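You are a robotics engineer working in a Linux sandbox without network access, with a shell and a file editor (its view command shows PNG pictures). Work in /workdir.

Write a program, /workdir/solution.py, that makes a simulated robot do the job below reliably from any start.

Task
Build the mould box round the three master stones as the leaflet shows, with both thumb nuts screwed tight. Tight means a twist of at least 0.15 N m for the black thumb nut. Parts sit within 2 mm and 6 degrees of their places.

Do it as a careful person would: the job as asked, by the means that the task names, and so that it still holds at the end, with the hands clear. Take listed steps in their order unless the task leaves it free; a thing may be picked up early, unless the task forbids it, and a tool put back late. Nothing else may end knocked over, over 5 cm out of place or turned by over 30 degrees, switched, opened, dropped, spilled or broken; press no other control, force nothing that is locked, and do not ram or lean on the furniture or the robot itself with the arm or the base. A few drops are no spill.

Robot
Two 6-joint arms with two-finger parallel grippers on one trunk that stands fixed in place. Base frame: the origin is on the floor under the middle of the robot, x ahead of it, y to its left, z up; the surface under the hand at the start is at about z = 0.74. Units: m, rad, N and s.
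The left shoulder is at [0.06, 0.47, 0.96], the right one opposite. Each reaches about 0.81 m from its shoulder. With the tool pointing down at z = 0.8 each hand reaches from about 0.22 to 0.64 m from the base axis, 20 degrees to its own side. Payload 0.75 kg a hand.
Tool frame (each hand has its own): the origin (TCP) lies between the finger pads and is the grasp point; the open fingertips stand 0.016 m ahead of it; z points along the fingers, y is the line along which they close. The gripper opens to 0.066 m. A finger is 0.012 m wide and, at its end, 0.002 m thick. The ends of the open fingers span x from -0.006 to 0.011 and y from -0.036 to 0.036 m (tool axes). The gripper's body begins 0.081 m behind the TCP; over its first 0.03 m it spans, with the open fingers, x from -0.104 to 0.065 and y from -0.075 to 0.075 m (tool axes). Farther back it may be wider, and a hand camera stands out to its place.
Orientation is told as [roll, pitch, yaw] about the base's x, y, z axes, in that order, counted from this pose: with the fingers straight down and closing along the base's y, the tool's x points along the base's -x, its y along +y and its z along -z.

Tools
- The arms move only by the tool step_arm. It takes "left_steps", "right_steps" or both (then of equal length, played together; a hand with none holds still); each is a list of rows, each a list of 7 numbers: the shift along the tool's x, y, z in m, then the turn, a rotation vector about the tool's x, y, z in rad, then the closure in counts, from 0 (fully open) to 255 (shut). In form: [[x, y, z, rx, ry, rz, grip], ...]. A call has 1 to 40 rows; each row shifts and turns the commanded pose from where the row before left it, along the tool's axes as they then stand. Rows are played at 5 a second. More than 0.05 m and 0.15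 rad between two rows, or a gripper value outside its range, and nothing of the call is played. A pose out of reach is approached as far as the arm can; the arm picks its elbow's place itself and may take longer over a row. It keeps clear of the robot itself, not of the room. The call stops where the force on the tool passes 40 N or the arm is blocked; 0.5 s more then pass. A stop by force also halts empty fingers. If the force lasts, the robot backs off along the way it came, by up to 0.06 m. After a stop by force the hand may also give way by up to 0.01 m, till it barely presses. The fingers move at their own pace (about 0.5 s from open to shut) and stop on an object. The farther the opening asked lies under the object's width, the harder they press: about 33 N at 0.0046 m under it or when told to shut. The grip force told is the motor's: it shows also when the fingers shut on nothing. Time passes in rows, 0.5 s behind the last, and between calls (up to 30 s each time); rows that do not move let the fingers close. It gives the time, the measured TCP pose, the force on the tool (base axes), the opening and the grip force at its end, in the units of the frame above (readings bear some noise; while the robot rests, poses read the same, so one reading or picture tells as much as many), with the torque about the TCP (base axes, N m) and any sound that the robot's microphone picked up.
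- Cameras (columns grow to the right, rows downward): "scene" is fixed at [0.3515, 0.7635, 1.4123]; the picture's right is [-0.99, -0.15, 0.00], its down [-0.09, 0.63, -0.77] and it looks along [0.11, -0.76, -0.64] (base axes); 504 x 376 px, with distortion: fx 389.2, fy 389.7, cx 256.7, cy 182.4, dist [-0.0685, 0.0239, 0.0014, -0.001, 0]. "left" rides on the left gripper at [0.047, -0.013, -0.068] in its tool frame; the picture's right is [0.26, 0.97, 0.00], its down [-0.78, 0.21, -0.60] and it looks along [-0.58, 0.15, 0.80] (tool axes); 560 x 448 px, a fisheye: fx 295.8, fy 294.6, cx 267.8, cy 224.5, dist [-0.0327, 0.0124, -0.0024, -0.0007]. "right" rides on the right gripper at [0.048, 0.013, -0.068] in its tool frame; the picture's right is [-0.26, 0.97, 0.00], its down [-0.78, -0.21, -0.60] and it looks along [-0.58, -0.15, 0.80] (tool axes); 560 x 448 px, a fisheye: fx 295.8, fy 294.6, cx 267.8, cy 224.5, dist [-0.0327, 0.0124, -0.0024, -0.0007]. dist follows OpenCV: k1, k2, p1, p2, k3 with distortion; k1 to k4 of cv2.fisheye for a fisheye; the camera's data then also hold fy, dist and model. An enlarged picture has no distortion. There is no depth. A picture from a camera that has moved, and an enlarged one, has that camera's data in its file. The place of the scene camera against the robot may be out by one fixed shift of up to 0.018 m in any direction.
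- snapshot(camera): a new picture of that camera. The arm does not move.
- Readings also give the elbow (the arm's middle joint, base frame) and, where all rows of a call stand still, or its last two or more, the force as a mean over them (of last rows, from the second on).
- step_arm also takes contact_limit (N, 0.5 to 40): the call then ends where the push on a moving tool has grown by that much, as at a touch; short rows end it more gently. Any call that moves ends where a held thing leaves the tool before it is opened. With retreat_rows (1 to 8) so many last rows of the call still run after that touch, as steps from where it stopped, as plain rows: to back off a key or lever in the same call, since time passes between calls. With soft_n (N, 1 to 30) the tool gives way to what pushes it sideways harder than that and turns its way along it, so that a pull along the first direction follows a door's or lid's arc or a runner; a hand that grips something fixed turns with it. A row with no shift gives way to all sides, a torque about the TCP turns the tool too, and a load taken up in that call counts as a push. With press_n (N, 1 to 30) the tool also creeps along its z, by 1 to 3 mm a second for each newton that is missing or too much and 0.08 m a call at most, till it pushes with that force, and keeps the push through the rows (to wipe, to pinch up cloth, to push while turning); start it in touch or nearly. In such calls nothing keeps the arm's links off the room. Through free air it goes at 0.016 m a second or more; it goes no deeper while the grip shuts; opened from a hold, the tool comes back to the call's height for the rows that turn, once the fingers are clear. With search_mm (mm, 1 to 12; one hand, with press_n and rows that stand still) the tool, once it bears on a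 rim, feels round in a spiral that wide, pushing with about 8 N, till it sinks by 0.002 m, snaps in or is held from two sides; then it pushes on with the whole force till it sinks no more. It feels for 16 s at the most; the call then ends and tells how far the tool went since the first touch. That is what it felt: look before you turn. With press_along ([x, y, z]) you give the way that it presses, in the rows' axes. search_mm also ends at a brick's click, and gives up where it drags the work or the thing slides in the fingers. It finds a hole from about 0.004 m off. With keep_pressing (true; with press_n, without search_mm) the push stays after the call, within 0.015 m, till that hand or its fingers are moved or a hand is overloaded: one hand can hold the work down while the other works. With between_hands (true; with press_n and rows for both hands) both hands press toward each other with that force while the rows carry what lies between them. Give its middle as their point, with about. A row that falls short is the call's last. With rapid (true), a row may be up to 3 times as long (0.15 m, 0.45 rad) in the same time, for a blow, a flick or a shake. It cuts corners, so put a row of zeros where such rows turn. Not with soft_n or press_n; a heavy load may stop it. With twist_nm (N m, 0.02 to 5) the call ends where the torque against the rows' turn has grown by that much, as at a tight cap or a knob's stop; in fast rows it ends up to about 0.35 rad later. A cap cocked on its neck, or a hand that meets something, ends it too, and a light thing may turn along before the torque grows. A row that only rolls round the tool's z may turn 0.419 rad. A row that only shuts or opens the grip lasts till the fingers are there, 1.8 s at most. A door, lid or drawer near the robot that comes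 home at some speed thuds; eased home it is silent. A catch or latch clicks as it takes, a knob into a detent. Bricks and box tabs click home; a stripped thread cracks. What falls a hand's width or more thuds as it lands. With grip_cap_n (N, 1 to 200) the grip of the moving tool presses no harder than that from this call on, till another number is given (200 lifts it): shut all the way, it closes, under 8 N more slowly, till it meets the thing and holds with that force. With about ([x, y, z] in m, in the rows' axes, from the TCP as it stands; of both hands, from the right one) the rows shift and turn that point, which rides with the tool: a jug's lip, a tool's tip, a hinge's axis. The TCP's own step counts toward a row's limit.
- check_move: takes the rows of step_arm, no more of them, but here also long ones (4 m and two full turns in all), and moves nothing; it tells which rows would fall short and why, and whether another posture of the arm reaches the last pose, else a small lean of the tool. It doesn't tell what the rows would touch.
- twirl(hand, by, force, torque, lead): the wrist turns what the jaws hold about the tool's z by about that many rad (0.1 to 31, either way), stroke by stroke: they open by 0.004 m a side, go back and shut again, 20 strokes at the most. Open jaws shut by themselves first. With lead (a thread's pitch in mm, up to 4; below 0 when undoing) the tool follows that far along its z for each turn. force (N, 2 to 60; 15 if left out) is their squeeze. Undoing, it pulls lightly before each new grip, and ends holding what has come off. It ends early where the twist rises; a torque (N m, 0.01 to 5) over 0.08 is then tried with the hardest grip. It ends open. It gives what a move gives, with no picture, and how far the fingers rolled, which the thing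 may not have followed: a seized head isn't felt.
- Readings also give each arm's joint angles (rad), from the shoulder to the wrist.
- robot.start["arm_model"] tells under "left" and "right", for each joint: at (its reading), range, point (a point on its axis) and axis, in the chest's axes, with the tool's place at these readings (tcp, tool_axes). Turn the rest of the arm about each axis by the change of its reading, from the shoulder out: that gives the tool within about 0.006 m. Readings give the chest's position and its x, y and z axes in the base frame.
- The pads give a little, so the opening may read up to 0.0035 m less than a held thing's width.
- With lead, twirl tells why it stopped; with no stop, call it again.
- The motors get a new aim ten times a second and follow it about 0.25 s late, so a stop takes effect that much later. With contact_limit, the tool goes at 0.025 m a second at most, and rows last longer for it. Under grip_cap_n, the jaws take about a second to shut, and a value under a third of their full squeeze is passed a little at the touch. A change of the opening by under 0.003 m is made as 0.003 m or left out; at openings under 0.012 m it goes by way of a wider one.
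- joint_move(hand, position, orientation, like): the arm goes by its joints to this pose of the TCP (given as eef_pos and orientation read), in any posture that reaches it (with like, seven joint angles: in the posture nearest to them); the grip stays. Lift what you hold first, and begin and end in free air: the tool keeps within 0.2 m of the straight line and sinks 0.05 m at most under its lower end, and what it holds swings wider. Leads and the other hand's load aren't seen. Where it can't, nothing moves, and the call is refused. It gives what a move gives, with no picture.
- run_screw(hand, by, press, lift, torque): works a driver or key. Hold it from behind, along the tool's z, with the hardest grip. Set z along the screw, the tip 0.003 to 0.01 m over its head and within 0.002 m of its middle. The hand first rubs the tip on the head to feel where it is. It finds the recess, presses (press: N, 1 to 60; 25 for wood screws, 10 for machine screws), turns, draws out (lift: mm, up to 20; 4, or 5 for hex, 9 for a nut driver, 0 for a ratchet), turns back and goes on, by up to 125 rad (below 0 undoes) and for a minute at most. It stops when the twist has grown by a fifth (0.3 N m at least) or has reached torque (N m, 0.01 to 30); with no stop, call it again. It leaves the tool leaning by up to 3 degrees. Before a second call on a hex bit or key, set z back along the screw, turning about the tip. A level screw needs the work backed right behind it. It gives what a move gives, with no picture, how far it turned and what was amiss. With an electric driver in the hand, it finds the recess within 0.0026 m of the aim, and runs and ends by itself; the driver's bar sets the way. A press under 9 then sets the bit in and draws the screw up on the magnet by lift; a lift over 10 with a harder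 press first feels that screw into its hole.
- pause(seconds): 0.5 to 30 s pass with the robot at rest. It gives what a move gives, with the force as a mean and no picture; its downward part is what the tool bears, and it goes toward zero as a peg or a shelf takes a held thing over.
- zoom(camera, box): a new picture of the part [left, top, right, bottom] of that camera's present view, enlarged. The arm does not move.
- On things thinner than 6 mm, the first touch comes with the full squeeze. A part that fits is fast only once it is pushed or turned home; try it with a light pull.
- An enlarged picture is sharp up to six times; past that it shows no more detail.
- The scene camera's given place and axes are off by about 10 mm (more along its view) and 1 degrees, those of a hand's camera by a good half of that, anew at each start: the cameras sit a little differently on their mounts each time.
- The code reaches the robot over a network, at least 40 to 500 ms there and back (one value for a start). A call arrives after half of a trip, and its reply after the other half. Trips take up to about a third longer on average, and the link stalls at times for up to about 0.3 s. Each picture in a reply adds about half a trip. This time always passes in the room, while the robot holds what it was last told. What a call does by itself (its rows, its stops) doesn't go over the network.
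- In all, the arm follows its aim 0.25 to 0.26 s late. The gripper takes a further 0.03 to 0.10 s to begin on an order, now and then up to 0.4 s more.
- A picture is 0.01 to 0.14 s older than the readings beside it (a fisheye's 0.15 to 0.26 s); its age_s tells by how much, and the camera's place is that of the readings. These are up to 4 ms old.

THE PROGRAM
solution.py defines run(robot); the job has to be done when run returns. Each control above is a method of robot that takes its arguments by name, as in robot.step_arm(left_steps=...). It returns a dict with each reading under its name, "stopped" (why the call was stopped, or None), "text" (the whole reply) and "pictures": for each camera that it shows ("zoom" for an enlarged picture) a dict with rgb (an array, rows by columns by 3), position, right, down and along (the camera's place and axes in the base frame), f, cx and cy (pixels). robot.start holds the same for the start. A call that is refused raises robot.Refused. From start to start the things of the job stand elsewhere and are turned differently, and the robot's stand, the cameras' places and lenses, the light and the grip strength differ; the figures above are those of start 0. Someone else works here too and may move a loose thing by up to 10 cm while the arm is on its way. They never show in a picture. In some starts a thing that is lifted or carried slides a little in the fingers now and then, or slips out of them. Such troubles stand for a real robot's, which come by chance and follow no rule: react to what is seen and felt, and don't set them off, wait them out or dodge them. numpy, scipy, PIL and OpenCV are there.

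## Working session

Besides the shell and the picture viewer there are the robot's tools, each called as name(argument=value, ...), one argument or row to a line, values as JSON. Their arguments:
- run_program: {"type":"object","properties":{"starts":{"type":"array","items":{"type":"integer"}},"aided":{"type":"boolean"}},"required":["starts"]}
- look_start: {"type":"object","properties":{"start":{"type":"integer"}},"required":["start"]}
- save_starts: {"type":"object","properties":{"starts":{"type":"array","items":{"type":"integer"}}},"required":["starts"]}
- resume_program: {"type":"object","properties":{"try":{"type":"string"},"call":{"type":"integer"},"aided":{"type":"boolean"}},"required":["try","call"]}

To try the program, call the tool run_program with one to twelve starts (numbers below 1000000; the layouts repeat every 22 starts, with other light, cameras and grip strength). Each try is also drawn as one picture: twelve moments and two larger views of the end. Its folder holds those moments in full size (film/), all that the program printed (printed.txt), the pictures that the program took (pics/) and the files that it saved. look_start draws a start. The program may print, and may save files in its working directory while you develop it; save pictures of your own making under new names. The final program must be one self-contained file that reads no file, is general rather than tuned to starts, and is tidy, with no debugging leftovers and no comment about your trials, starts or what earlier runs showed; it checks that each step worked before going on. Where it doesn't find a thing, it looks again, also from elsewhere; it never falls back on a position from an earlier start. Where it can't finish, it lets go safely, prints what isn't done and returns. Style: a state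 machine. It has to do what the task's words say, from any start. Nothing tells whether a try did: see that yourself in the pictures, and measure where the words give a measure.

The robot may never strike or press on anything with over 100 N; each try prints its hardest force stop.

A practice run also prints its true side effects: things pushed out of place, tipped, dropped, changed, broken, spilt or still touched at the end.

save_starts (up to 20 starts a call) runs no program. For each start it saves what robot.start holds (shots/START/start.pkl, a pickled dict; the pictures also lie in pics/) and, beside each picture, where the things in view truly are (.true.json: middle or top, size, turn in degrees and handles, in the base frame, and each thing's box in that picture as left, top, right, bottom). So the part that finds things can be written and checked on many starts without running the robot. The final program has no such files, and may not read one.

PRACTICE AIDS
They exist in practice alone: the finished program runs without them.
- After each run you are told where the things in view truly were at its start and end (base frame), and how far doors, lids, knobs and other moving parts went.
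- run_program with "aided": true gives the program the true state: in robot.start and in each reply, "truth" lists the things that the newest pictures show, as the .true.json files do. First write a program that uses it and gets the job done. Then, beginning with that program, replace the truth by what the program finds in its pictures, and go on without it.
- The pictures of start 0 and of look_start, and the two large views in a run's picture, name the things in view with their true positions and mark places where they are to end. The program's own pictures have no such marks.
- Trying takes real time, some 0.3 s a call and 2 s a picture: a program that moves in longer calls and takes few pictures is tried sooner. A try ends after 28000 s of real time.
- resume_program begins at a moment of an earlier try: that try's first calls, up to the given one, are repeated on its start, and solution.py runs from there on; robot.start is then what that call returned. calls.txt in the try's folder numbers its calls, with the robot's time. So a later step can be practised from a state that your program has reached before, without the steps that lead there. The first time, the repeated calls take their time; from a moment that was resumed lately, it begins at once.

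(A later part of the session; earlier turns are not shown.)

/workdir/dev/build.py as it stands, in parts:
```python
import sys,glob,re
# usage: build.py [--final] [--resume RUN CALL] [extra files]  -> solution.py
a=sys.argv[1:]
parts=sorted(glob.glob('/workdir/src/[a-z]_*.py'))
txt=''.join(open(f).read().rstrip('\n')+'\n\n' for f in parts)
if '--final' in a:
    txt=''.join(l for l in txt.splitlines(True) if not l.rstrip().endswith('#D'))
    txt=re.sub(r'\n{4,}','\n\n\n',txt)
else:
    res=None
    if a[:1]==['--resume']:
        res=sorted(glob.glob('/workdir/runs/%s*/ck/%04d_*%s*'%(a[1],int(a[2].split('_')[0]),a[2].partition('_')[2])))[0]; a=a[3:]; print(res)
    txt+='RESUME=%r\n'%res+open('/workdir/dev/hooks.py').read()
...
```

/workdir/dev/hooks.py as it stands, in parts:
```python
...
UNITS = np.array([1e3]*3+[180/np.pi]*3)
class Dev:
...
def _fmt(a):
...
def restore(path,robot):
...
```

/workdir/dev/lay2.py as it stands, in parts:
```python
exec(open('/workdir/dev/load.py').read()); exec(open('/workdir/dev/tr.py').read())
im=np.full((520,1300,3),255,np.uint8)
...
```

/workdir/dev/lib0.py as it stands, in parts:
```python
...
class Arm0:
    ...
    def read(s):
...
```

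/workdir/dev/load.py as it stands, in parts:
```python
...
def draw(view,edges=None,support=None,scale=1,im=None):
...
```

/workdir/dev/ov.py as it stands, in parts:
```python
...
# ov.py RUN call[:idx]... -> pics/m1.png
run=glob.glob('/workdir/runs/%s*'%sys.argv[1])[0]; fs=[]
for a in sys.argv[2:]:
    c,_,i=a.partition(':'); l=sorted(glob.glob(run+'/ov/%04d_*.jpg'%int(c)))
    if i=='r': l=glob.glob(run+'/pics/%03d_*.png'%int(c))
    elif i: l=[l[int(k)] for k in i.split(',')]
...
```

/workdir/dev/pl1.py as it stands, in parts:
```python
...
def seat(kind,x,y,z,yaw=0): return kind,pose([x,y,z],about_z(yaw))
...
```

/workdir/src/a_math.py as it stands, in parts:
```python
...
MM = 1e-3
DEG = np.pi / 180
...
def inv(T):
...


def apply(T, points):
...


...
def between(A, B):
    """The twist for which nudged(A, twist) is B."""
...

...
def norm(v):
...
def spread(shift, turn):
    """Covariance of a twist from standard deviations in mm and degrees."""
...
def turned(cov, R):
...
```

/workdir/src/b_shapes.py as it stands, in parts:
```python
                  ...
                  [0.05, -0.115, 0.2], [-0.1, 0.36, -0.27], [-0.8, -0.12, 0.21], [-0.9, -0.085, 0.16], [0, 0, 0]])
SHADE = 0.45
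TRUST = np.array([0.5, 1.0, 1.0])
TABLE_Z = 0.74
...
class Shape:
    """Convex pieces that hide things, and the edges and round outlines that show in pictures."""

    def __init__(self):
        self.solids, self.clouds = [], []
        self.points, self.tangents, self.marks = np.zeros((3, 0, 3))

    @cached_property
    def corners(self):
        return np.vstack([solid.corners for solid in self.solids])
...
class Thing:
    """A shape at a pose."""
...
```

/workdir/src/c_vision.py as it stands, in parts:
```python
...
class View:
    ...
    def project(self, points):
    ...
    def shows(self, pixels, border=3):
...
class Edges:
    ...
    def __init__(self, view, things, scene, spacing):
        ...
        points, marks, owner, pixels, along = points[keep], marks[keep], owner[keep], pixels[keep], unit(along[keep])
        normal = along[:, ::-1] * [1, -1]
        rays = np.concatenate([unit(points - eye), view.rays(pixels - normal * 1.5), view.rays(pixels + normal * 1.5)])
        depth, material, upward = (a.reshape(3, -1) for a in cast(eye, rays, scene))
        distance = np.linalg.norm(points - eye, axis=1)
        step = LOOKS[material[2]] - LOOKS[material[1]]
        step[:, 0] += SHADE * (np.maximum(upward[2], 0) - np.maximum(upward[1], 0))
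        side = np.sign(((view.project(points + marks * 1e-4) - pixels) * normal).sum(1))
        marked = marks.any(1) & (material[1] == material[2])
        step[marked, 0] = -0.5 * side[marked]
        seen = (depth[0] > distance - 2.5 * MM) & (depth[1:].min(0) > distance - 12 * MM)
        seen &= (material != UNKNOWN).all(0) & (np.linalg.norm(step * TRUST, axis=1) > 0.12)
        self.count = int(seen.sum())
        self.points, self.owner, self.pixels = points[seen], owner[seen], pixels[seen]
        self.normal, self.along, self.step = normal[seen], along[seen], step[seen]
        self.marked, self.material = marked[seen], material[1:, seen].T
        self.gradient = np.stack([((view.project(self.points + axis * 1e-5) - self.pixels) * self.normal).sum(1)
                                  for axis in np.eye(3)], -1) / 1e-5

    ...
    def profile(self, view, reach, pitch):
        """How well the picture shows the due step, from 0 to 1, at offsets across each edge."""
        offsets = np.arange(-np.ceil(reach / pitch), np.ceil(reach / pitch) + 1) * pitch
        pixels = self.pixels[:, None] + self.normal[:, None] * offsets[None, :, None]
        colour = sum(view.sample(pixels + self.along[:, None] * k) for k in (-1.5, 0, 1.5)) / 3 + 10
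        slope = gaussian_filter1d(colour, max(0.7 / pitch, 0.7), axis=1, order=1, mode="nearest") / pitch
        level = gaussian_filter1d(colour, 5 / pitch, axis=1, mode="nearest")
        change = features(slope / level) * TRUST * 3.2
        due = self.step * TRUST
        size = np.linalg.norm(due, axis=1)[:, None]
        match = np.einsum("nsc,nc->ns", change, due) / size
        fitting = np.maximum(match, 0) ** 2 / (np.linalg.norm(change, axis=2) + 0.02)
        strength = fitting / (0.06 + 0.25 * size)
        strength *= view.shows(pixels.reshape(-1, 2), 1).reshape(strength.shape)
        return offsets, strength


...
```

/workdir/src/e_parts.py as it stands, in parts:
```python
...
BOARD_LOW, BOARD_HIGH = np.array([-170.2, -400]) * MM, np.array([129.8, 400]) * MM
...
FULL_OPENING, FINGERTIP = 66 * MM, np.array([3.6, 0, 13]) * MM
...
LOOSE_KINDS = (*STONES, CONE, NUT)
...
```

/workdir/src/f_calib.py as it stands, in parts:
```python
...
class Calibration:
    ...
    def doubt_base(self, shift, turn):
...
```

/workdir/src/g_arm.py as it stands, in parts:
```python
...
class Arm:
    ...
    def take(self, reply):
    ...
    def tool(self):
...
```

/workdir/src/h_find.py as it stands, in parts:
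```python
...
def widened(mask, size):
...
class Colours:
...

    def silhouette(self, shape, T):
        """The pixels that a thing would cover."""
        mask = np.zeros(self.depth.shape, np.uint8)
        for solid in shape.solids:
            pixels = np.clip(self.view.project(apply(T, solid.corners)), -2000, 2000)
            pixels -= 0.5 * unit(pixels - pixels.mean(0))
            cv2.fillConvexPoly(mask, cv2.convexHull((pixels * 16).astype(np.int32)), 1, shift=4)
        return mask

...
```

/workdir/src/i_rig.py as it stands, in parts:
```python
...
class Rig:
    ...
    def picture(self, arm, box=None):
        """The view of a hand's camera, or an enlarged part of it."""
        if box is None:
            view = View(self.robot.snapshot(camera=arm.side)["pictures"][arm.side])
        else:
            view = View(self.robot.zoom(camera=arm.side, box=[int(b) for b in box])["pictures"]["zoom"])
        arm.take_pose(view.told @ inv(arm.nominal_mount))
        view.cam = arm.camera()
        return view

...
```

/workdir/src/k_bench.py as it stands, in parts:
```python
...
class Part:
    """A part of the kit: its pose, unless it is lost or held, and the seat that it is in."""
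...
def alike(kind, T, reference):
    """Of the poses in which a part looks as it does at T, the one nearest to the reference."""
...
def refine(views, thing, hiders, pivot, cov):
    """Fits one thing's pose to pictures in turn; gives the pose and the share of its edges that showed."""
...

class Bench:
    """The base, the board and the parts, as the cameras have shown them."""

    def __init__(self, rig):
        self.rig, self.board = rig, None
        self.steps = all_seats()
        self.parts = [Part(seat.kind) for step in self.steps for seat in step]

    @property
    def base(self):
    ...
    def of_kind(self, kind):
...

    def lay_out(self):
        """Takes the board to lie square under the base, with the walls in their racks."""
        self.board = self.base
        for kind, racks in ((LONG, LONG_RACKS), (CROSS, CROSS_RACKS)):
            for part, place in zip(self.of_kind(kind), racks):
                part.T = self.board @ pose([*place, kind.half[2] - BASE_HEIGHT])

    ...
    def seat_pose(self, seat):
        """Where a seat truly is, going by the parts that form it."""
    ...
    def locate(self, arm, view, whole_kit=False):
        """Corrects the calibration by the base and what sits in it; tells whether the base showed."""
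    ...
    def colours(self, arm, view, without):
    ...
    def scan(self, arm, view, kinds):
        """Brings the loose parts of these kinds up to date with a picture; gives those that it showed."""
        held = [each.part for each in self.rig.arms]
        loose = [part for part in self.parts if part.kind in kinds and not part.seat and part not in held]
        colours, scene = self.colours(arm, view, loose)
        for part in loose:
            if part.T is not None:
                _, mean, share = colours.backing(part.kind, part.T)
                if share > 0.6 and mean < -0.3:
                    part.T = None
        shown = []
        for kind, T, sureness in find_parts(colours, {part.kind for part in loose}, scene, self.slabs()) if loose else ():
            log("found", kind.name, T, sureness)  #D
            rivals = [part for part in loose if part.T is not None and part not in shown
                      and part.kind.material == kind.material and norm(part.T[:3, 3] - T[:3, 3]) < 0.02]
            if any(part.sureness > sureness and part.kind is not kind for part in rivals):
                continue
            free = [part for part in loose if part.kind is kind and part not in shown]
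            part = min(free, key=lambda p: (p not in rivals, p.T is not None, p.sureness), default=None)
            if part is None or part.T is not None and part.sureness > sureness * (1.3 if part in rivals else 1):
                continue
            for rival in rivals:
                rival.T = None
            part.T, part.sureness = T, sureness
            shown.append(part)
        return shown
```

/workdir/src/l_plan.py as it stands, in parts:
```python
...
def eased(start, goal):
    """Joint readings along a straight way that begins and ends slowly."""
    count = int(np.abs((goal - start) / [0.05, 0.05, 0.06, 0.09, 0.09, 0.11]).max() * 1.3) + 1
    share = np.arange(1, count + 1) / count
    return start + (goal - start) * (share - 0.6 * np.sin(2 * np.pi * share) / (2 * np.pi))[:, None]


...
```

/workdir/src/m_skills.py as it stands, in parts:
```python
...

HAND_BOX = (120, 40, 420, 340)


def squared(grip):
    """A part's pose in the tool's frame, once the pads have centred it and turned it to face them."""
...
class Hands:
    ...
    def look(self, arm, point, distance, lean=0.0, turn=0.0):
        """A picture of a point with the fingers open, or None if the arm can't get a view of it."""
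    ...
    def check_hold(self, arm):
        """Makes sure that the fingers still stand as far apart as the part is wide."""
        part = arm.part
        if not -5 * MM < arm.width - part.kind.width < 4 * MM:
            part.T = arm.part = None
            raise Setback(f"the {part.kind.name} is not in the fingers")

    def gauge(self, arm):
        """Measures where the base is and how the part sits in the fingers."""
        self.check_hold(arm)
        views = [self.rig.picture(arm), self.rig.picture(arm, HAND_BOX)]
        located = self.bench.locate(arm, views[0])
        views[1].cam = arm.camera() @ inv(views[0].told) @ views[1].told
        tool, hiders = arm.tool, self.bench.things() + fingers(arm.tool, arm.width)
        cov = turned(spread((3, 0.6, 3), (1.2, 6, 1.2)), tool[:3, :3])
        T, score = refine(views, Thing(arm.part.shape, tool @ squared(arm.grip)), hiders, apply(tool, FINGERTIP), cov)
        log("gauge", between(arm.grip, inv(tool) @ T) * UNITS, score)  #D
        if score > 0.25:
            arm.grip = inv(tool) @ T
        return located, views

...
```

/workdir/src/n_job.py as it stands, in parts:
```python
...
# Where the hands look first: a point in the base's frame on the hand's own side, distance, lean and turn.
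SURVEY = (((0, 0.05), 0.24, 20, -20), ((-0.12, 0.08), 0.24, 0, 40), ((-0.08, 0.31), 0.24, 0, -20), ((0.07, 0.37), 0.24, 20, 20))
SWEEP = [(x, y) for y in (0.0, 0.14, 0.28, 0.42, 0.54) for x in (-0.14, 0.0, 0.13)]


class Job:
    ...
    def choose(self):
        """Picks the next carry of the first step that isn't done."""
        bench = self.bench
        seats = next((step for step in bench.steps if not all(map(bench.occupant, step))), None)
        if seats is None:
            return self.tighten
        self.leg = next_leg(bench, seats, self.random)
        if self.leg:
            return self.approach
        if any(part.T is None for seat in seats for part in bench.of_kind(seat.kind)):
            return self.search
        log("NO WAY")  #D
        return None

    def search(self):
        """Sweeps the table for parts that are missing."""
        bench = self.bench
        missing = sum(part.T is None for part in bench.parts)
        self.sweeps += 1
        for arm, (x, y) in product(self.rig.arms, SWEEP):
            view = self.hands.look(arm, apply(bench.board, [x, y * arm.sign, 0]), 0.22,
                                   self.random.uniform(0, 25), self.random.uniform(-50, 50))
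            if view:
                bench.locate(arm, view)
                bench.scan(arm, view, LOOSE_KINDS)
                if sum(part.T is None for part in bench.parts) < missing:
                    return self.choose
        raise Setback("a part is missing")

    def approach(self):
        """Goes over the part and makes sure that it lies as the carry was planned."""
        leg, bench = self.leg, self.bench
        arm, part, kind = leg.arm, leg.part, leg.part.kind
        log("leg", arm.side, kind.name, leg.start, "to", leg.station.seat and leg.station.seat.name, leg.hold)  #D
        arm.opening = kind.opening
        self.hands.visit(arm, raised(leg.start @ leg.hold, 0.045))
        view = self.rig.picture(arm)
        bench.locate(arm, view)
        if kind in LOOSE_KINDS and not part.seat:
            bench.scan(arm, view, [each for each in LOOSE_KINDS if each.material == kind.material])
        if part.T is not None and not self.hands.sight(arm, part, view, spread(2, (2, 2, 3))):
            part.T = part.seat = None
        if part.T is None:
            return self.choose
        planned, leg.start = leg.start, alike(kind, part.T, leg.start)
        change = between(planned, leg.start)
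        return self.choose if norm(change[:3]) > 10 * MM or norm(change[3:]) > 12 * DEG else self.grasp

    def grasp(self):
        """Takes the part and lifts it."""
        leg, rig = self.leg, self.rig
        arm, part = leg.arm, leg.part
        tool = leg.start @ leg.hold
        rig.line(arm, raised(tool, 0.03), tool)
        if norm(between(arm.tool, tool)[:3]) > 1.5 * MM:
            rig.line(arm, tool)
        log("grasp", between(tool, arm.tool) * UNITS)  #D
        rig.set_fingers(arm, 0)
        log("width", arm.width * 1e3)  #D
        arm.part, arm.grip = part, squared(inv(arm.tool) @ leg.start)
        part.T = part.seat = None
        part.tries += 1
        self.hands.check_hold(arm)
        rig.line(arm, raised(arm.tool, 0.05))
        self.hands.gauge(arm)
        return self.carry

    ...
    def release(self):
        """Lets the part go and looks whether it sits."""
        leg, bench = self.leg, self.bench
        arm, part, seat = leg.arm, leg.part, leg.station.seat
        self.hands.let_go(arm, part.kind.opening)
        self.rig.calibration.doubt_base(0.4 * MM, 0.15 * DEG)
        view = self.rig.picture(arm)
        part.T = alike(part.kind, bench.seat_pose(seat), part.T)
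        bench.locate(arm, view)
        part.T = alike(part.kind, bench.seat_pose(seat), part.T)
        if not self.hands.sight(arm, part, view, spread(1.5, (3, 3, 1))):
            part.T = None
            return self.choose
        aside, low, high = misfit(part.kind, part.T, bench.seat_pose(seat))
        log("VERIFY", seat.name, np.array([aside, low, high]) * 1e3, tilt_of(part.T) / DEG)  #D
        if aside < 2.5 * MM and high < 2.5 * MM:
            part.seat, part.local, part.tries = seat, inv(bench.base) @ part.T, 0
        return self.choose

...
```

View /workdir/pics/m1.png

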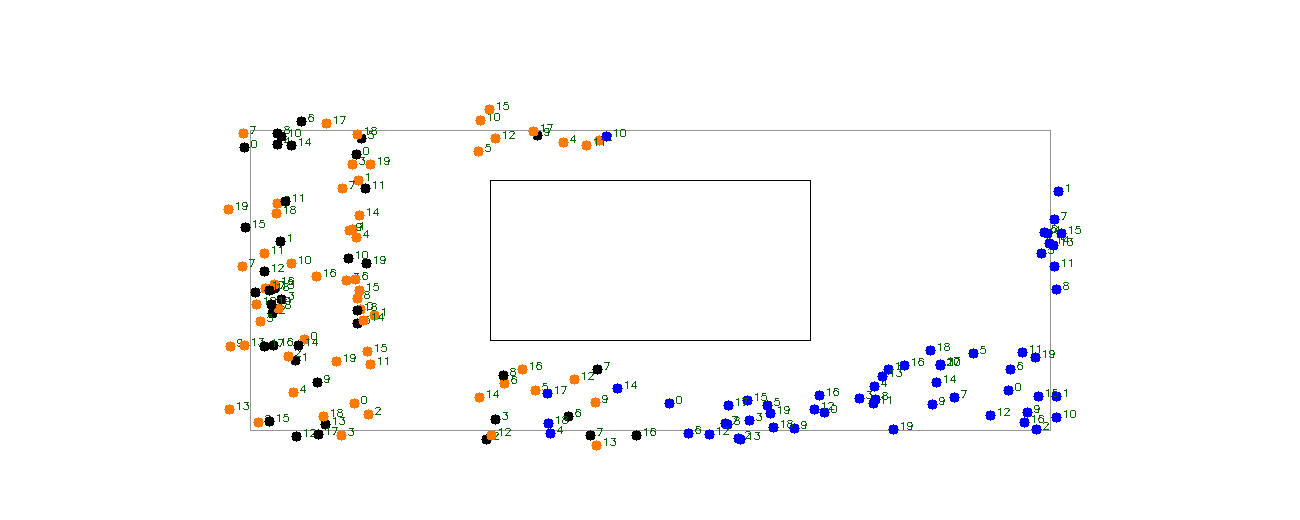

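```bash
cd /workdir; cat > dev/replay.py <<'EOF'
exec(open('/workdir/dev/load.py').read())
class Replay(Counter):
    Refused=RuntimeError
    def __init__(s,run):
        s.dir=glob.glob('/workdir/runs/%s*'%run)[0]; s.r={}
        f=open(s.dir+'/replies.pkl','rb')
        while True:
            try: c,n,kw,r=pickle.load(f)
            except EOFError: break
            s.r[c]=(n,kw,r)
    def reply(s,c):
        n,kw,r=s.r[c]; r=dict(r); r['pictures']={k:dict(v,rgb=cv2.imread(glob.glob(s.dir+'/pics/%03d_*.png'%c)[0])[...,::-1]) for k,v in r['pictures'].items()}
        return r
    def __getattr__(s,name):
        def call(**kw):
            Dev.call+=1; assert s.r[Dev.call][0]==name,(Dev.call,name,s.r[Dev.call][0]); return s.reply(Dev.call)
        return call
    def job(s,call,state=''):
        Dev.call=call; return restore(sorted(glob.glob(s.dir+'/ck/%04d_*%s*'%(call,state)))[0],s)[0]
    def skip(s,job):
        while s.r[Dev.call+1][0] not in('snapshot','zoom'): Dev.call+=1; job.rig.take(s.r[Dev.call][2])
KEPT=[]
def keep(view,fit): KEPT.append(draw(view,fit.edges,fit.support))
EOF
python - <<'EOF'
p='/workdir/src/c_vision.py'; s=open(p).read()
s=s.replace('''        marked = marks.any(1) & (material[1] == material[2])
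        step[marked, 0] = -0.5 * side[marked]
''','''        marked = marks.any(1) & (material[1] == material[2])
        step[marked, 0] = -0.5 * side[marked]
        unsure = ~marked & (material[1] != material[2]) & (upward[1:].min(0) < 0.7)
''')
s=s.replace('''        self.marked, self.material = marked[seen], material[1:, seen].T
''','''        self.unsure = unsure[seen]
''')
s=s.replace('''        due = self.step * TRUST
        size = np.linalg.norm(due, axis=1)[:, None]
        match = np.einsum("nsc,nc->ns", change, due) / size
        fitting = np.maximum(match, 0) ** 2 / (np.linalg.norm(change, axis=2) + 0.02)
        strength = fitting / (0.06 + 0.25 * size)
''','''        strength = 0
        for shading in (-SHADE_DOUBT, SHADE_DOUBT):
            due = (self.step + shading * self.unsure[:, None] * X) * TRUST
            size = np.linalg.norm(due, axis=1)[:, None]
            match = np.einsum("nsc,nc->ns", change, due) / size
            fitting = np.maximum(match, 0) ** 2 / (np.linalg.norm(change, axis=2) + 0.02)
            strength = np.maximum(strength, fitting / (0.06 + 0.25 * size))
''')
open(p,'w').write(s)
p='/workdir/src/b_shapes.py'; s=open(p).read()
s=s.replace("SHADE = 0.45\n","SHADE, SHADE_DOUBT = 0.45, 0.4\n")
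open(p,'w').write(s)
p='/workdir/src/m_skills.py'; s=open(p).read()
a=s.index("        cov = turned(spread((3, 0.6, 3)"); b=s.index("        return located, views")
s=s[:a]+'''        kept, slid = (refine(views, Thing(arm.part.shape, tool @ grip), hiders, apply(tool, FINGERTIP), turned(cov, tool[:3, :3]))
                      for grip, cov in ((arm.grip, KEPT_GRIP), (squared(arm.grip), SLID_GRIP)))
        log("gauge", between(arm.grip, inv(tool) @ kept[0]) * UNITS, kept[1], between(arm.grip, inv(tool) @ slid[0]) * UNITS, slid[1])  #D
        T, score = slid if slid[1] > kept[1] + (0 if fresh else 0.07) else kept
        if score > 0.25:
            arm.grip = inv(tool) @ T
'''+s[b:]
s=s.replace("def gauge(self, arm):","def gauge(self, arm, fresh=False):")
s=s.replace("HAND_BOX = (120, 40, 420, 340)\n","HAND_BOX = (120, 40, 420, 340)\nKEPT_GRIP, SLID_GRIP = spread(0.4, 0.5), spread((3, 0.6, 3), (1.2, 6, 1.2))\n")
open(p,'w').write(s)
EOF
cat > dev/r1.py <<'EOF'
exec(open('/workdir/dev/replay.py').read())
R=Replay('015'); log0=log
log=lambda *a: log0(*a) if a[0]=='gauge' else None
for SHADE_DOUBT in (0,0.4):
  for c,n in((36,4),(69,3),(162,5)):
    job=R.job(c); arm=job.leg.arm; print('--',SHADE_DOUBT)
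    for i in range(n):
        R.skip(job); t0=time.time(); job.rig.calibration.doubt_base(.4*MM,.15*DEG); job.hands.gauge(arm)
        goal=alike(arm.part.kind,job.bench.seat_pose(job.leg.station.seat),job.leg.goal)
        print('      ',_fmt(between(goal,arm.tool@arm.grip)*UNITS),'%.1fs'%(time.time()-t0))
EOF
python dev/r1.py
```

```text
-- 0Traceback (most recent call last):
  File "/workdir/dev/r1.py", line 8, in <module>
    R.skip(job); t0=time.time(); job.rig.calibration.doubt_base(.4*MM,.15*DEG); job.hands.gauge(arm)
                                                                                ~~~~~~~~~~~~~~~^^^^^
  File "/workdir/src/m_skills.py", line 90, in gauge
    views = [self.rig.picture(arm), self.rig.picture(arm, HAND_BOX)]
             ~~~~~~~~~~~~~~~~^^^^^
  File "/workdir/src/i_rig.py", line 69, in picture
    view = View(self.robot.snapshot(camera=arm.side)["pictures"][arm.side])
                ~~~~~~~~~~~~~~~~~~~^^^^^^^^^^^^^^^^^
  File "<string>", line 16, in call
  File "<string>", line 12, in reply
IndexError: list index out of range
```

```bash
cd /workdir; ls runs/015*/pics | tr '\n' ' ' | head -c 1500; ls runs/015*/pics | wc -l; ls runs/015*
```

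```text
000_left.json 000_left.png 000_right.json 000_right.png 000_scene.json 000_scene.png 006_left.json 006_left.png 009_left.json 009_left.png 011_left.json 011_left.png 014_left.json 014_left.png 017_left.json 017_left.png 020_left.json 020_left.png 025_right.json 025_right.png 027_right.json 027_right.png 030_right.json 030_right.png 033_right.json 033_right.png 036_right.json 036_right.png 039_right.json 039_right.png 040_zoom.json 040_zoom.png 046_right.json 046_right.png 047_zoom.json 047_zoom.png 050_right.json 050_right.png 051_zoom.json 051_zoom.png 054_right.json 054_right.png 056_zoom.json 056_zoom.png 064_right.json 064_right.png 066_zoom.json 066_zoom.png 069_right.json 069_right.png 070_zoom.json 070_zoom.png 075_right.json 075_right.png 076_zoom.json 076_zoom.png 080_right.json 080_right.png 081_zoom.json 081_zoom.png 086_right.json 086_right.png 087_zoom.json 087_zoom.png 090_right.json 090_right.png 091_zoom.json 091_zoom.png 094_right.json 094_right.png 095_zoom.json 095_zoom.png 103_right.json 103_right.png 104_zoom.json 104_zoom.png 109_right.json 109_right.png 110_zoom.json 110_zoom.png 114_left.json 114_left.png 117_left.json 117_left.png 119_left.json 119_left.png 122_left.json 122_left.png 124_left.json 124_left.png 126_left.json 126_left.png 129_left.json 129_left.png 131_left.json 131_left.png 133_left.json 133_left.png 136_left.json 136_left.png 138_left.json 138_left.png 140_left.json 140_left.png 143_left.json 143_left.png 145_left.json 145_left.png 14186
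calls.txt
ck
film
film.png
log.txt
ov
pics
printed.txt
replies.pkl
solution.py
```

```bash
cd /workdir; python - <<'EOF'
p='/workdir/dev/replay.py'; s=open(p).read()
s=s.replace("            s.r[c]=(n,kw,r)\n","            s.r[c]=(n,kw,r)\n        pc=[c for c in s.r if s.r[c][2]['pictures']]; fs=sorted(glob.glob(s.dir+'/pics/*.png'),key=lambda f:int(f.split('/')[-1].split('_')[0]))\n        s.pic=dict(zip(pc,fs[-len(pc):]))\n")
s=s.replace("glob.glob(s.dir+'/pics/%03d_*.png'%c)[0]","s.pic[c]")
open(p,'w').write(s)
EOF
python dev/r1.py
```

```text
-- 0
38|0 gauge [0.2 -0.2 -0.1 0.3 0.0 0.1] 0.62 [0.0 -0.5 0.6 1.3 0.7 1.1] 0.62
       [0.1 2.8 25.8 0.7 -0.1 0.0] 0.2s
42|0 gauge [-0.1 -0.1 -0.2 0.1 -0.3 -0.1] 0.67 [-0.2 -0.1 -0.2 0.3 -1.3 -0.4] 0.70
       [-0.6 0.6 8.7 -1.3 1.2 0.6] 0.1s
50|0 gauge [-0.0 0.0 0.3 0.1 -0.2 0.2] 0.68 [-0.2 -0.2 0.7 0.5 0.1 1.0] 0.71
       [0.6 1.1 -0.6 -0.0 -0.9 -0.7] 0.1s
54|0 gauge [-0.2 -0.0 0.1 0.2 0.1 0.0] 0.70 [-0.2 -0.2 0.4 0.5 0.7 0.5] 0.71
       [0.2 1.3 -0.4 -0.3 0.1 0.2] 0.1s
-- 0
71|0 gauge [-0.2 0.1 -0.2 0.0 -0.5 -0.0] 0.58 [-0.2 0.0 -0.2 -0.0 -0.7 -0.2] 0.58
       [0.2 0.6 23.7 0.2 -0.3 -0.0] 0.2s
75|0 gauge [0.4 0.1 -0.3 0.2 -0.3 -0.1] 0.50 [0.5 0.2 -0.4 0.3 -0.3 0.0] 0.50
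       [-0.7 0.1 9.1 0.0 -0.2 -0.4] 0.2s
83|0 gauge [0.3 -0.0 -0.2 -0.2 0.1 0.0] 0.69 [0.5 0.0 -0.4 -0.3 0.2 0.0] 0.68
       [0.6 0.7 0.1 0.2 0.3 0.3] 0.2s
-- 0
164|0 gauge [0.3 -0.0 0.1 -0.0 0.1 0.0] 0.55 [0.5 0.0 0.2 -0.3 0.6 -0.2] 0.55
       [2.0 -0.9 26.6 -0.3 -0.5 0.2] 0.2s
170|0 gauge [0.1 -0.1 0.0 0.1 0.3 0.2] 0.34 [3.3 -1.6 -4.3 -1.0 -0.3 -2.5] 0.41
       [0.5 1.3 7.1 0.2 -0.0 -0.3] 0.2s
178|0 gauge [0.4 -0.0 0.0 0.1 -0.4 0.1] 0.39 [0.7 -0.2 -0.8 -0.2 -2.6 -1.0] 0.44
       [6.9 0.7 3.1 0.5 -0.3 -2.6] 0.2s
186|0 gauge [-0.1 -0.0 -0.3 0.1 -0.1 0.0] 0.49 [0.0 -0.0 -0.7 -0.3 -1.2 -0.9] 0.49
       [10.8 0.9 3.0 0.9 -1.4 -2.4] 0.2s
194|0 gauge [-0.0 -0.0 -0.0 -0.0 -0.0 -0.0] 0.20 [0.2 0.0 -1.0 -0.3 -7.3 -1.0] 0.52
       [14.1 -1.3 3.8 -1.4 -4.2 -0.2] 0.2s
-- 0.4
38|0 gauge [0.2 -0.2 -0.1 0.3 0.0 0.1] 0.63 [-0.0 -0.5 0.6 1.2 0.3 1.4] 0.68
       [0.1 2.8 25.8 0.7 -0.1 0.0] 0.2s
42|0 gauge [-0.1 -0.1 -0.0 0.1 -0.2 0.0] 0.69 [-0.3 -0.2 0.1 0.6 -0.9 -0.2] 0.68
       [-0.6 0.6 8.6 -1.2 1.1 0.5] 0.1s
50|0 gauge [-0.0 0.0 0.2 0.1 -0.2 0.3] 0.69 [-0.2 -0.1 0.6 0.5 0.1 1.0] 0.72
       [0.6 1.1 -0.7 0.1 -1.0 -0.8] 0.1s
54|0 gauge [-0.2 -0.0 0.1 0.2 0.1 0.0] 0.72 [-0.2 -0.1 0.3 0.5 0.7 0.4] 0.73
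       [0.2 1.3 -0.6 -0.2 0.0 0.1] 0.1s
-- 0.4
71|0 gauge [-0.2 0.1 -0.2 -0.0 -0.5 -0.1] 0.62 [-0.2 0.1 -0.2 -0.1 -0.6 -0.3] 0.63
       [0.2 0.6 23.7 0.2 -0.3 -0.0] 0.2s
75|0 gauge [0.1 -0.0 0.0 0.2 -0.2 -0.1] 0.66 [0.1 -0.0 0.0 0.2 -0.2 -0.2] 0.66
       [-0.3 0.3 8.9 0.0 -0.1 -0.3] 0.2s
83|0 gauge [0.5 0.1 -0.4 -0.1 -0.0 0.0] 0.74 [0.6 0.1 -0.5 -0.1 0.0 0.1] 0.75
       [0.7 0.8 -0.1 0.2 0.2 0.3] 0.2s
-- 0.4
164|0 gauge [0.4 -0.0 0.1 -0.0 0.2 0.1] 0.60 [0.5 -0.0 0.1 -0.1 0.6 -0.1] 0.61
       [1.9 -1.0 26.7 -0.3 -0.5 0.1] 0.2s
170|0 gauge [0.1 -0.1 -0.0 -0.1 0.3 -0.0] 0.59 [0.2 -0.1 -0.1 -0.2 0.5 -0.3] 0.60
       [0.4 1.3 7.1 0.2 -0.1 -0.1] 0.2s
178|0 gauge [0.4 -0.0 -0.1 0.1 -0.6 -0.0] 0.58 [0.4 -0.0 -0.3 0.1 -3.0 -0.1] 0.63
       [6.7 0.7 3.2 0.4 -0.5 -2.2] 0.2s
186|0 gauge [-0.1 -0.0 -0.3 0.1 -0.1 -0.0] 0.65 [-0.1 0.0 -0.5 -0.0 -1.1 -0.4] 0.66
       [10.7 0.9 3.1 0.7 -1.6 -2.1] 0.2s
194|0 gauge [0.4 0.1 -0.2 0.1 -0.8 -0.0] 0.31 [-0.1 0.1 -0.6 0.4 -7.5 0.6] 0.63
       [14.4 -1.3 3.7 -1.2 -4.6 -1.5] 0.2s
```

```bash
cd /workdir; python - <<'EOF'
def sub(f,a,b,n=1):
    p='/workdir/src/'+f; s=open(p).read(); assert a in s,(f,a); open(p,'w').write(s.replace(a,b,n))
sub('m_skills.py',"(0 if fresh else 0.07)","(0 if fresh else 0.035)")
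sub('l_plan.py',"[0.05, 0.05, 0.06, 0.09, 0.09, 0.11]).max() * 1.3)","[0.07, 0.07, 0.09, 0.13, 0.13, 0.13]).max() * 1.4)")
sub('l_plan.py',"share - 0.6 * np.sin","share - 0.45 * np.sin")
sub('k_bench.py','''        self.parts = [Part(seat.kind) for step in self.steps for seat in step]
''','''        self.parts = [Part(seat.kind) for step in self.steps for seat in step]
        self.unseen, self.focus = np.ones(len(CELLS), bool), None
''')
sub('k_bench.py','''class Bench:
''','''# Points over the work area, in the board's frame, by which the search keeps track of what it has seen.
CELLS = np.array(list(product(np.arange(-0.19, 0.16, 0.038), np.arange(-0.54, 0.55, 0.04), [2 * MM])))


class Bench:
''')
sub('k_bench.py','''    def lay_out(self):''','''    def missing(self):
        return [part for part in self.parts if part.T is None and all(arm.part is not part for arm in self.rig.arms)]

    def lose(self, part, near):
        """Notes that a part isn't where it was, so that the search starts afresh round that place."""
        part.T = part.seat = None
        self.unseen[:], self.focus = True, apply(inv(self.board), near)

    def next_cell(self):
        """The likeliest place for a missing part that hasn't been looked at."""
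        cost = 3 * np.linalg.norm(CELLS[:, :2] - np.clip(CELLS[:, :2], BOARD_LOW, BOARD_HIGH), axis=1)
        if self.focus is not None:
            cost += np.linalg.norm(CELLS - self.focus, axis=1)
        else:
            cost -= 0.01 * (self.unseen & (np.linalg.norm(CELLS[:, None] - CELLS, axis=2) < 0.08)).sum(1)
        index = np.where(self.unseen, cost, np.inf).argmin()
        self.unseen[index] = False
        return apply(self.board, CELLS[index])

    def lay_out(self):''')
sub('k_bench.py','''                if share > 0.6 and mean < -0.3:
                    part.T = None
''','''                if share > 0.6 and mean < -0.3:
                    self.lose(part, part.T[:3, 3])
        if kinds == LOOSE_KINDS:
            self.unseen &= ~colours.in_plain_view(apply(self.board, CELLS))
''')
sub('h_find.py','''    def silhouette(self''','''    def in_plain_view(self, points):
        """Which points show from near by, with nothing in front of them or right beside them."""
        pixels, distance = self.view.project(points), np.linalg.norm(points - self.eye, axis=1)
        plain = self.view.shows(pixels, 30) & (distance < 0.33)
        u, v = pixels[plain].astype(int).T
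        plain[plain] = ~widened(self.hidden, 45)[v, u] & (self.depth[v, u] > distance[plain] - 0.01)
        return plain

    def silhouette(self''')
sub('m_skills.py','''            part.T = arm.part = None
''','''            arm.part = None
            self.bench.lose(part, arm.tool[:3, 3])
''')
p='/workdir/src/n_job.py'; s=open(p).read()
a=s.index("    def search(self):"); b=s.index("    def approach(self):")
s=s[:a]+'''    def search(self):
        """Looks at the likeliest place for a missing part."""
        bench = self.bench
        point = bench.next_cell()
        for arm in sorted(self.rig.arms, key=lambda arm: -arm.sign * point[1] - 0.1 * (not arm.parked)):
            view = self.hands.look(arm, point, 0.24, self.random.uniform(0, 25), self.random.uniform(-50, 50))
            if view:
                bench.locate(arm, view)
                bench.scan(arm, view, LOOSE_KINDS)
                break
        return self.choose

'''+s[b:]
s=s.replace('''        seats = next((step''','''        if bench.missing() and bench.unseen.any():
            return self.search
        seats = next((step''')
s=s.replace('''        if any(part.T is None for seat in seats for part in bench.of_kind(seat.kind)):
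            return self.search
''','')
s=s.replace('''            part.T = part.seat = None
        if part.T is None:''','''            bench.lose(part, part.T[:3, 3])
        if part.T is None:''')
s=s.replace('''            part.T = None
            return self.choose''','''            bench.lose(part, part.T[:3, 3])
            return self.choose''')
s=s.replace("        self.hands.gauge(arm)\n        return self.carry","        self.hands.gauge(arm, fresh=True)\n        return self.carry")
s=s.replace("            self.hands.gauge(arm)\n            goal","            self.hands.gauge(arm, fresh=attempt > 1)\n            goal")
s=s.replace("SWEEP = [(x, y) for y in (0.0, 0.14, 0.28, 0.42, 0.54) for x in (-0.14, 0.0, 0.13)]\n","")
s=s.replace("((-0.08, 0.31), 0.24, 0, -20), ((0.07, 0.37), 0.24, 20, 20))","((-0.09, 0.33), 0.24, 0, -20), ((0.06, 0.37), 0.24, 20, 20))")
open(p,'w').write(s)
EOF
python dev/d1.py "range(0,78)" 2>&1 | tail -4; python dev/build.py; (top -b -d 20 -n 30 | grep -E "^%Cpu|python" > /tmp/top.txt &)
```

```text
thumb nut 63 [-0.1  0.8 -0.5 -0.4  0.   2.8] [0.9 1.  0.5 4.8 0.  0.9] 0.6
cone 83 [0.1 0.9 0.2 0.2 0.  3.6] [0.8 1.  0.9 3.8 0.  0.6] 1.2
oval stone 34 [-0.4 -0.9 -0.4  0.1  0.1  4.5] [0.5 0.7 0.3 0.2 1.4 1.4] 0.9
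round stone 31 [-0.5 -0.9 -0.4  0.1  0.   4.1] [0.6 0.7 0.3 0.2 0.  0.6] 2.6
```

run_program(
  starts=[1,0,7,2],
)

```text
start 1: the program ran to its end; ended at 244 s after 130 calls; force stops 0; side effects: mould oval is still touched; picture: runs/017_start1/film.png
truly, at the start (base frame, m): oval master stone middle [0.327, -0.397, 0.757], turned 158.0 degrees; orange sprue cone middle [0.494, 0.307, 0.768], turned -130.0 degrees; round master stone middle [0.532, -0.4, 0.756], turned 63.0 degrees; orange sprue cone middle [0.543, 0.301, 0.768], turned 125.0 degrees; small master stone middle [0.354, -0.229, 0.758], turned 8.0 degrees; orange sprue cone middle [0.408, 0.285, 0.768], turned -178.0 degrees; long white wall middle [0.443, 0.214, 0.774], turned 0.0 degrees; long white wall middle [0.443, 0.259, 0.774], turned 0.0 degrees; teal cross wall middle [0.503, -0.196, 0.771], turned 0.0 degrees; teal cross wall middle [0.503, -0.243, 0.771], turned 0.0 degrees; teal cross wall middle [0.503, -0.29, 0.771], turned 0.0 degrees; teal cross wall middle [0.503, -0.337, 0.771], turned 0.0 degrees; black thumb nut middle [0.363, 0.364, 0.757], turned -143.0 degrees; black thumb nut middle [0.482, 0.379, 0.757], turned 104.0 degrees; mould box base middle [0.463, 0.009, 0.785], turned -90.0 degrees; casting work board middle [0.443, 0.009, 0.754], turned -90.0 degrees
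truly, at the end (base frame, m): oval master stone middle [0.466, 0.088, 0.772], turned 90.0 degrees; orange sprue cone middle [0.494, 0.307, 0.768], turned -130.0 degrees; round master stone middle [0.532, -0.4, 0.756], turned 63.0 degrees; orange sprue cone middle [0.543, 0.301, 0.768], turned 125.0 degrees; small master stone middle [0.354, -0.229, 0.758], turned 8.0 degrees; orange sprue cone middle [0.408, 0.285, 0.768], turned -178.0 degrees; long white wall middle [0.443, 0.214, 0.774], turned 0.0 degrees; long white wall middle [0.443, 0.259, 0.774], turned 0.0 degrees; teal cross wall middle [0.503, -0.196, 0.771], turned 0.0 degrees; teal cross wall middle [0.503, -0.243, 0.771], turned 0.0 degrees; teal cross wall middle [0.503, -0.29, 0.771], turned 0.0 degrees; teal cross wall middle [0.503, -0.337, 0.771], turned 0.0 degrees; black thumb nut middle [0.363, 0.364, 0.757], turned -143.0 degrees; black thumb nut middle [0.482, 0.379, 0.757], turned 104.0 degrees; casting work board middle [0.443, 0.009, 0.754], turned -90.0 degrees; mould box base middle [0.464, 0.007, 0.785], turned -90.0 degrees
calls 130 t 244.0 real 229 seated 0 setbacks 1

start 0: the program ran to its end; ended at 282 s after 187 calls; force stops 0; side effects: mould base is still touched; mould round is still touched; picture: runs/017_start0/film.png
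truly, at the start (base frame, m): oval master stone middle [0.383, -0.349, 0.758], turned -93.0 degrees; orange sprue cone middle [0.37, 0.305, 0.768], turned 78.0 degrees; round master stone middle [0.361, -0.165, 0.758], turned -24.0 degrees; orange sprue cone middle [0.434, 0.355, 0.768], turned -52.0 degrees; small master stone middle [0.37, -0.01, 0.758], turned -32.0 degrees; orange sprue cone middle [0.464, 0.299, 0.768], turned -119.0 degrees; long white wall middle [0.493, 0.214, 0.774], turned 0.0 degrees; long white wall middle [0.493, 0.259, 0.774], turned 0.0 degrees; teal cross wall middle [0.553, -0.196, 0.771], turned 0.0 degrees; teal cross wall middle [0.553, -0.243, 0.771], turned 0.0 degrees; teal cross wall middle [0.553, -0.29, 0.771], turned 0.0 degrees; teal cross wall middle [0.553, -0.337, 0.771], turned 0.0 degrees; black thumb nut middle [0.619, 0.303, 0.757], turned 88.0 degrees; black thumb nut middle [0.626, 0.415, 0.755], turned -162.0 degrees; mould box base middle [0.513, 0.009, 0.785], turned -90.0 degrees; casting work board middle [0.493, 0.009, 0.754], turned -90.0 degrees
truly, at the end (base frame, m): oval master stone middle [0.517, 0.093, 0.768], turned -89.0 degrees; orange sprue cone middle [0.37, 0.305, 0.768], turned 78.0 degrees; round master stone middle [0.518, 0.011, 0.77], turned 37.0 degrees; orange sprue cone middle [0.434, 0.355, 0.768], turned -52.0 degrees; small master stone middle [0.517, -0.071, 0.768], turned -90.0 degrees; orange sprue cone middle [0.464, 0.299, 0.768], turned -119.0 degrees; long white wall middle [0.493, 0.214, 0.774], turned 0.0 degrees; long white wall middle [0.493, 0.259, 0.774], turned 0.0 degrees; teal cross wall middle [0.553, -0.196, 0.771], turned 0.0 degrees; teal cross wall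 middle [0.553, -0.243, 0.771], turned 0.0 degrees; teal cross wall middle [0.553, -0.29, 0.771], turned 0.0 degrees; teal cross wall middle [0.553, -0.337, 0.771], turned 0.0 degrees; black thumb nut middle [0.619, 0.303, 0.757], turned 88.0 degrees; black thumb nut middle [0.627, 0.415, 0.755], turned -162.0 degrees; mould box base middle [0.517, 0.011, 0.785], turned -90.0 degrees; casting work board middle [0.493, 0.009, 0.754], turned -90.0 degrees
calls 187 t 282.0 real 267 seated 2 setbacks 1

start 7: the program ran to its end; ended at 541 s after 347 calls; force stops 0; side effects: none; picture: runs/017_start7/film.png
truly, at the start (base frame, m): oval master stone middle [0.326, -0.295, 0.758], turned -108.0 degrees; orange sprue cone middle [0.59, 0.416, 0.759], turned -52.0 degrees; round master stone middle [0.504, -0.395, 0.757], turned 73.0 degrees; orange sprue cone middle [0.457, 0.417, 0.759], turned -82.0 degrees; small master stone middle [0.3, -0.066, 0.758], turned 134.0 degrees; orange sprue cone middle [0.535, 0.317, 0.768], turned -38.0 degrees; long white wall middle [0.443, 0.214, 0.774], turned 0.0 degrees; long white wall middle [0.443, 0.259, 0.774], turned 0.0 degrees; teal cross wall middle [0.503, -0.196, 0.771], turned 0.0 degrees; teal cross wall middle [0.503, -0.243, 0.771], turned 0.0 degrees; teal cross wall middle [0.503, -0.29, 0.771], turned 0.0 degrees; teal cross wall middle [0.503, -0.337, 0.771], turned 0.0 degrees; black thumb nut middle [0.288, 0.069, 0.755], turned 62.0 degrees; black thumb nut middle [0.354, 0.062, 0.757], turned 94.0 degrees; mould box base middle [0.463, 0.009, 0.785], turned -90.0 degrees; casting work board middle [0.443, 0.009, 0.754], turned -90.0 degrees
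truly, at the end (base frame, m): oval master stone middle [0.466, 0.091, 0.768], turned 92.0 degrees; orange sprue cone middle [0.467, 0.009, 0.782], turned -81.0 degrees; round master stone middle [0.467, 0.009, 0.768], turned -168.0 degrees; orange sprue cone middle [0.466, 0.09, 0.782], turned -91.0 degrees; small master stone middle [0.468, -0.074, 0.768], turned -88.0 degrees; orange sprue cone middle [0.469, -0.074, 0.782], turned -47.0 degrees; long white wall middle [0.523, 0.009, 0.784], turned -89.0 degrees; long white wall middle [0.44, 0.259, 0.774], turned 0.0 degrees; teal cross wall middle [0.503, -0.196, 0.771], turned 0.0 degrees; teal cross wall middle [0.503, -0.243, 0.771], turned 0.0 degrees; teal cross wall middle [0.503, -0.29, 0.771], turned 0.0 degrees; teal cross wall middle [0.503, -0.337, 0.771], turned 0.0 degrees; black thumb nut middle [0.288, 0.069, 0.755], turned 61.0 degrees; black thumb nut middle [0.354, 0.062, 0.757], turned 94.0 degrees; casting work board middle [0.443, 0.009, 0.754], turned -90.0 degrees; mould box base middle [0.467, 0.009, 0.785], turned -89.0 degrees
calls 347 t 540.6 real 593 seated 7 setbacks 1

start 2: the program ran to its end; ended at 246 s after 136 calls; force stops 0; side effects: none; picture: runs/017_start2/film.png
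truly, at the start (base frame, m): oval master stone middle [0.358, -0.381, 0.758], turned -86.0 degrees; orange sprue cone middle [0.367, 0.271, 0.768], turned -34.0 degrees; round master stone middle [0.294, -0.477, 0.758], turned 14.0 degrees; orange sprue cone middle [0.583, -0.04, 0.768], turned 135.0 degrees; small master stone middle [0.285, -0.179, 0.756], turned -152.0 degrees; orange sprue cone middle [0.309, 0.191, 0.768], turned 84.0 degrees; long white wall middle [0.443, 0.114, 0.774], turned 0.0 degrees; long white wall middle [0.443, 0.159, 0.774], turned 0.0 degrees; teal cross wall middle [0.503, -0.296, 0.771], turned 0.0 degrees; teal cross wall middle [0.503, -0.343, 0.771], turned 0.0 degrees; teal cross wall middle [0.503, -0.39, 0.771], turned 0.0 degrees; teal cross wall middle [0.503, -0.437, 0.771], turned 0.0 degrees; black thumb nut middle [0.41, 0.287, 0.757], turned 100.0 degrees; black thumb nut middle [0.284, 0.073, 0.754], turned -16.0 degrees; casting work board middle [0.443, -0.091, 0.754], turned -90.0 degrees; mould box base middle [0.463, -0.091, 0.785], turned -90.0 degrees
truly, at the end (base frame, m): oval master stone middle [0.465, -0.006, 0.768], turned -90.0 degrees; orange sprue cone middle [0.367, 0.271, 0.768], turned -34.0 degrees; round master stone middle [0.294, -0.477, 0.758], turned 14.0 degrees; orange sprue cone middle [0.583, -0.04, 0.768], turned 135.0 degrees; small master stone middle [0.285, -0.179, 0.756], turned -152.0 degrees; orange sprue cone middle [0.309, 0.191, 0.768], turned 84.0 degrees; long white wall middle [0.443, 0.114, 0.774], turned 0.0 degrees; long white wall middle [0.443, 0.159, 0.774], turned 0.0 degrees; teal cross wall middle [0.503, -0.296, 0.771], turned 0.0 degrees; teal cross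 wall middle [0.503, -0.343, 0.771], turned 0.0 degrees; teal cross wall middle [0.503, -0.39, 0.771], turned 0.0 degrees; teal cross wall middle [0.503, -0.437, 0.771], turned 0.0 degrees; black thumb nut middle [0.41, 0.287, 0.757], turned 100.0 degrees; casting work board middle [0.443, -0.091, 0.754], turned -90.0 degrees; mould box base middle [0.465, -0.088, 0.785], turned -90.0 degrees
calls 136 t 245.7 real 174 seated 1 setbacks 6
```

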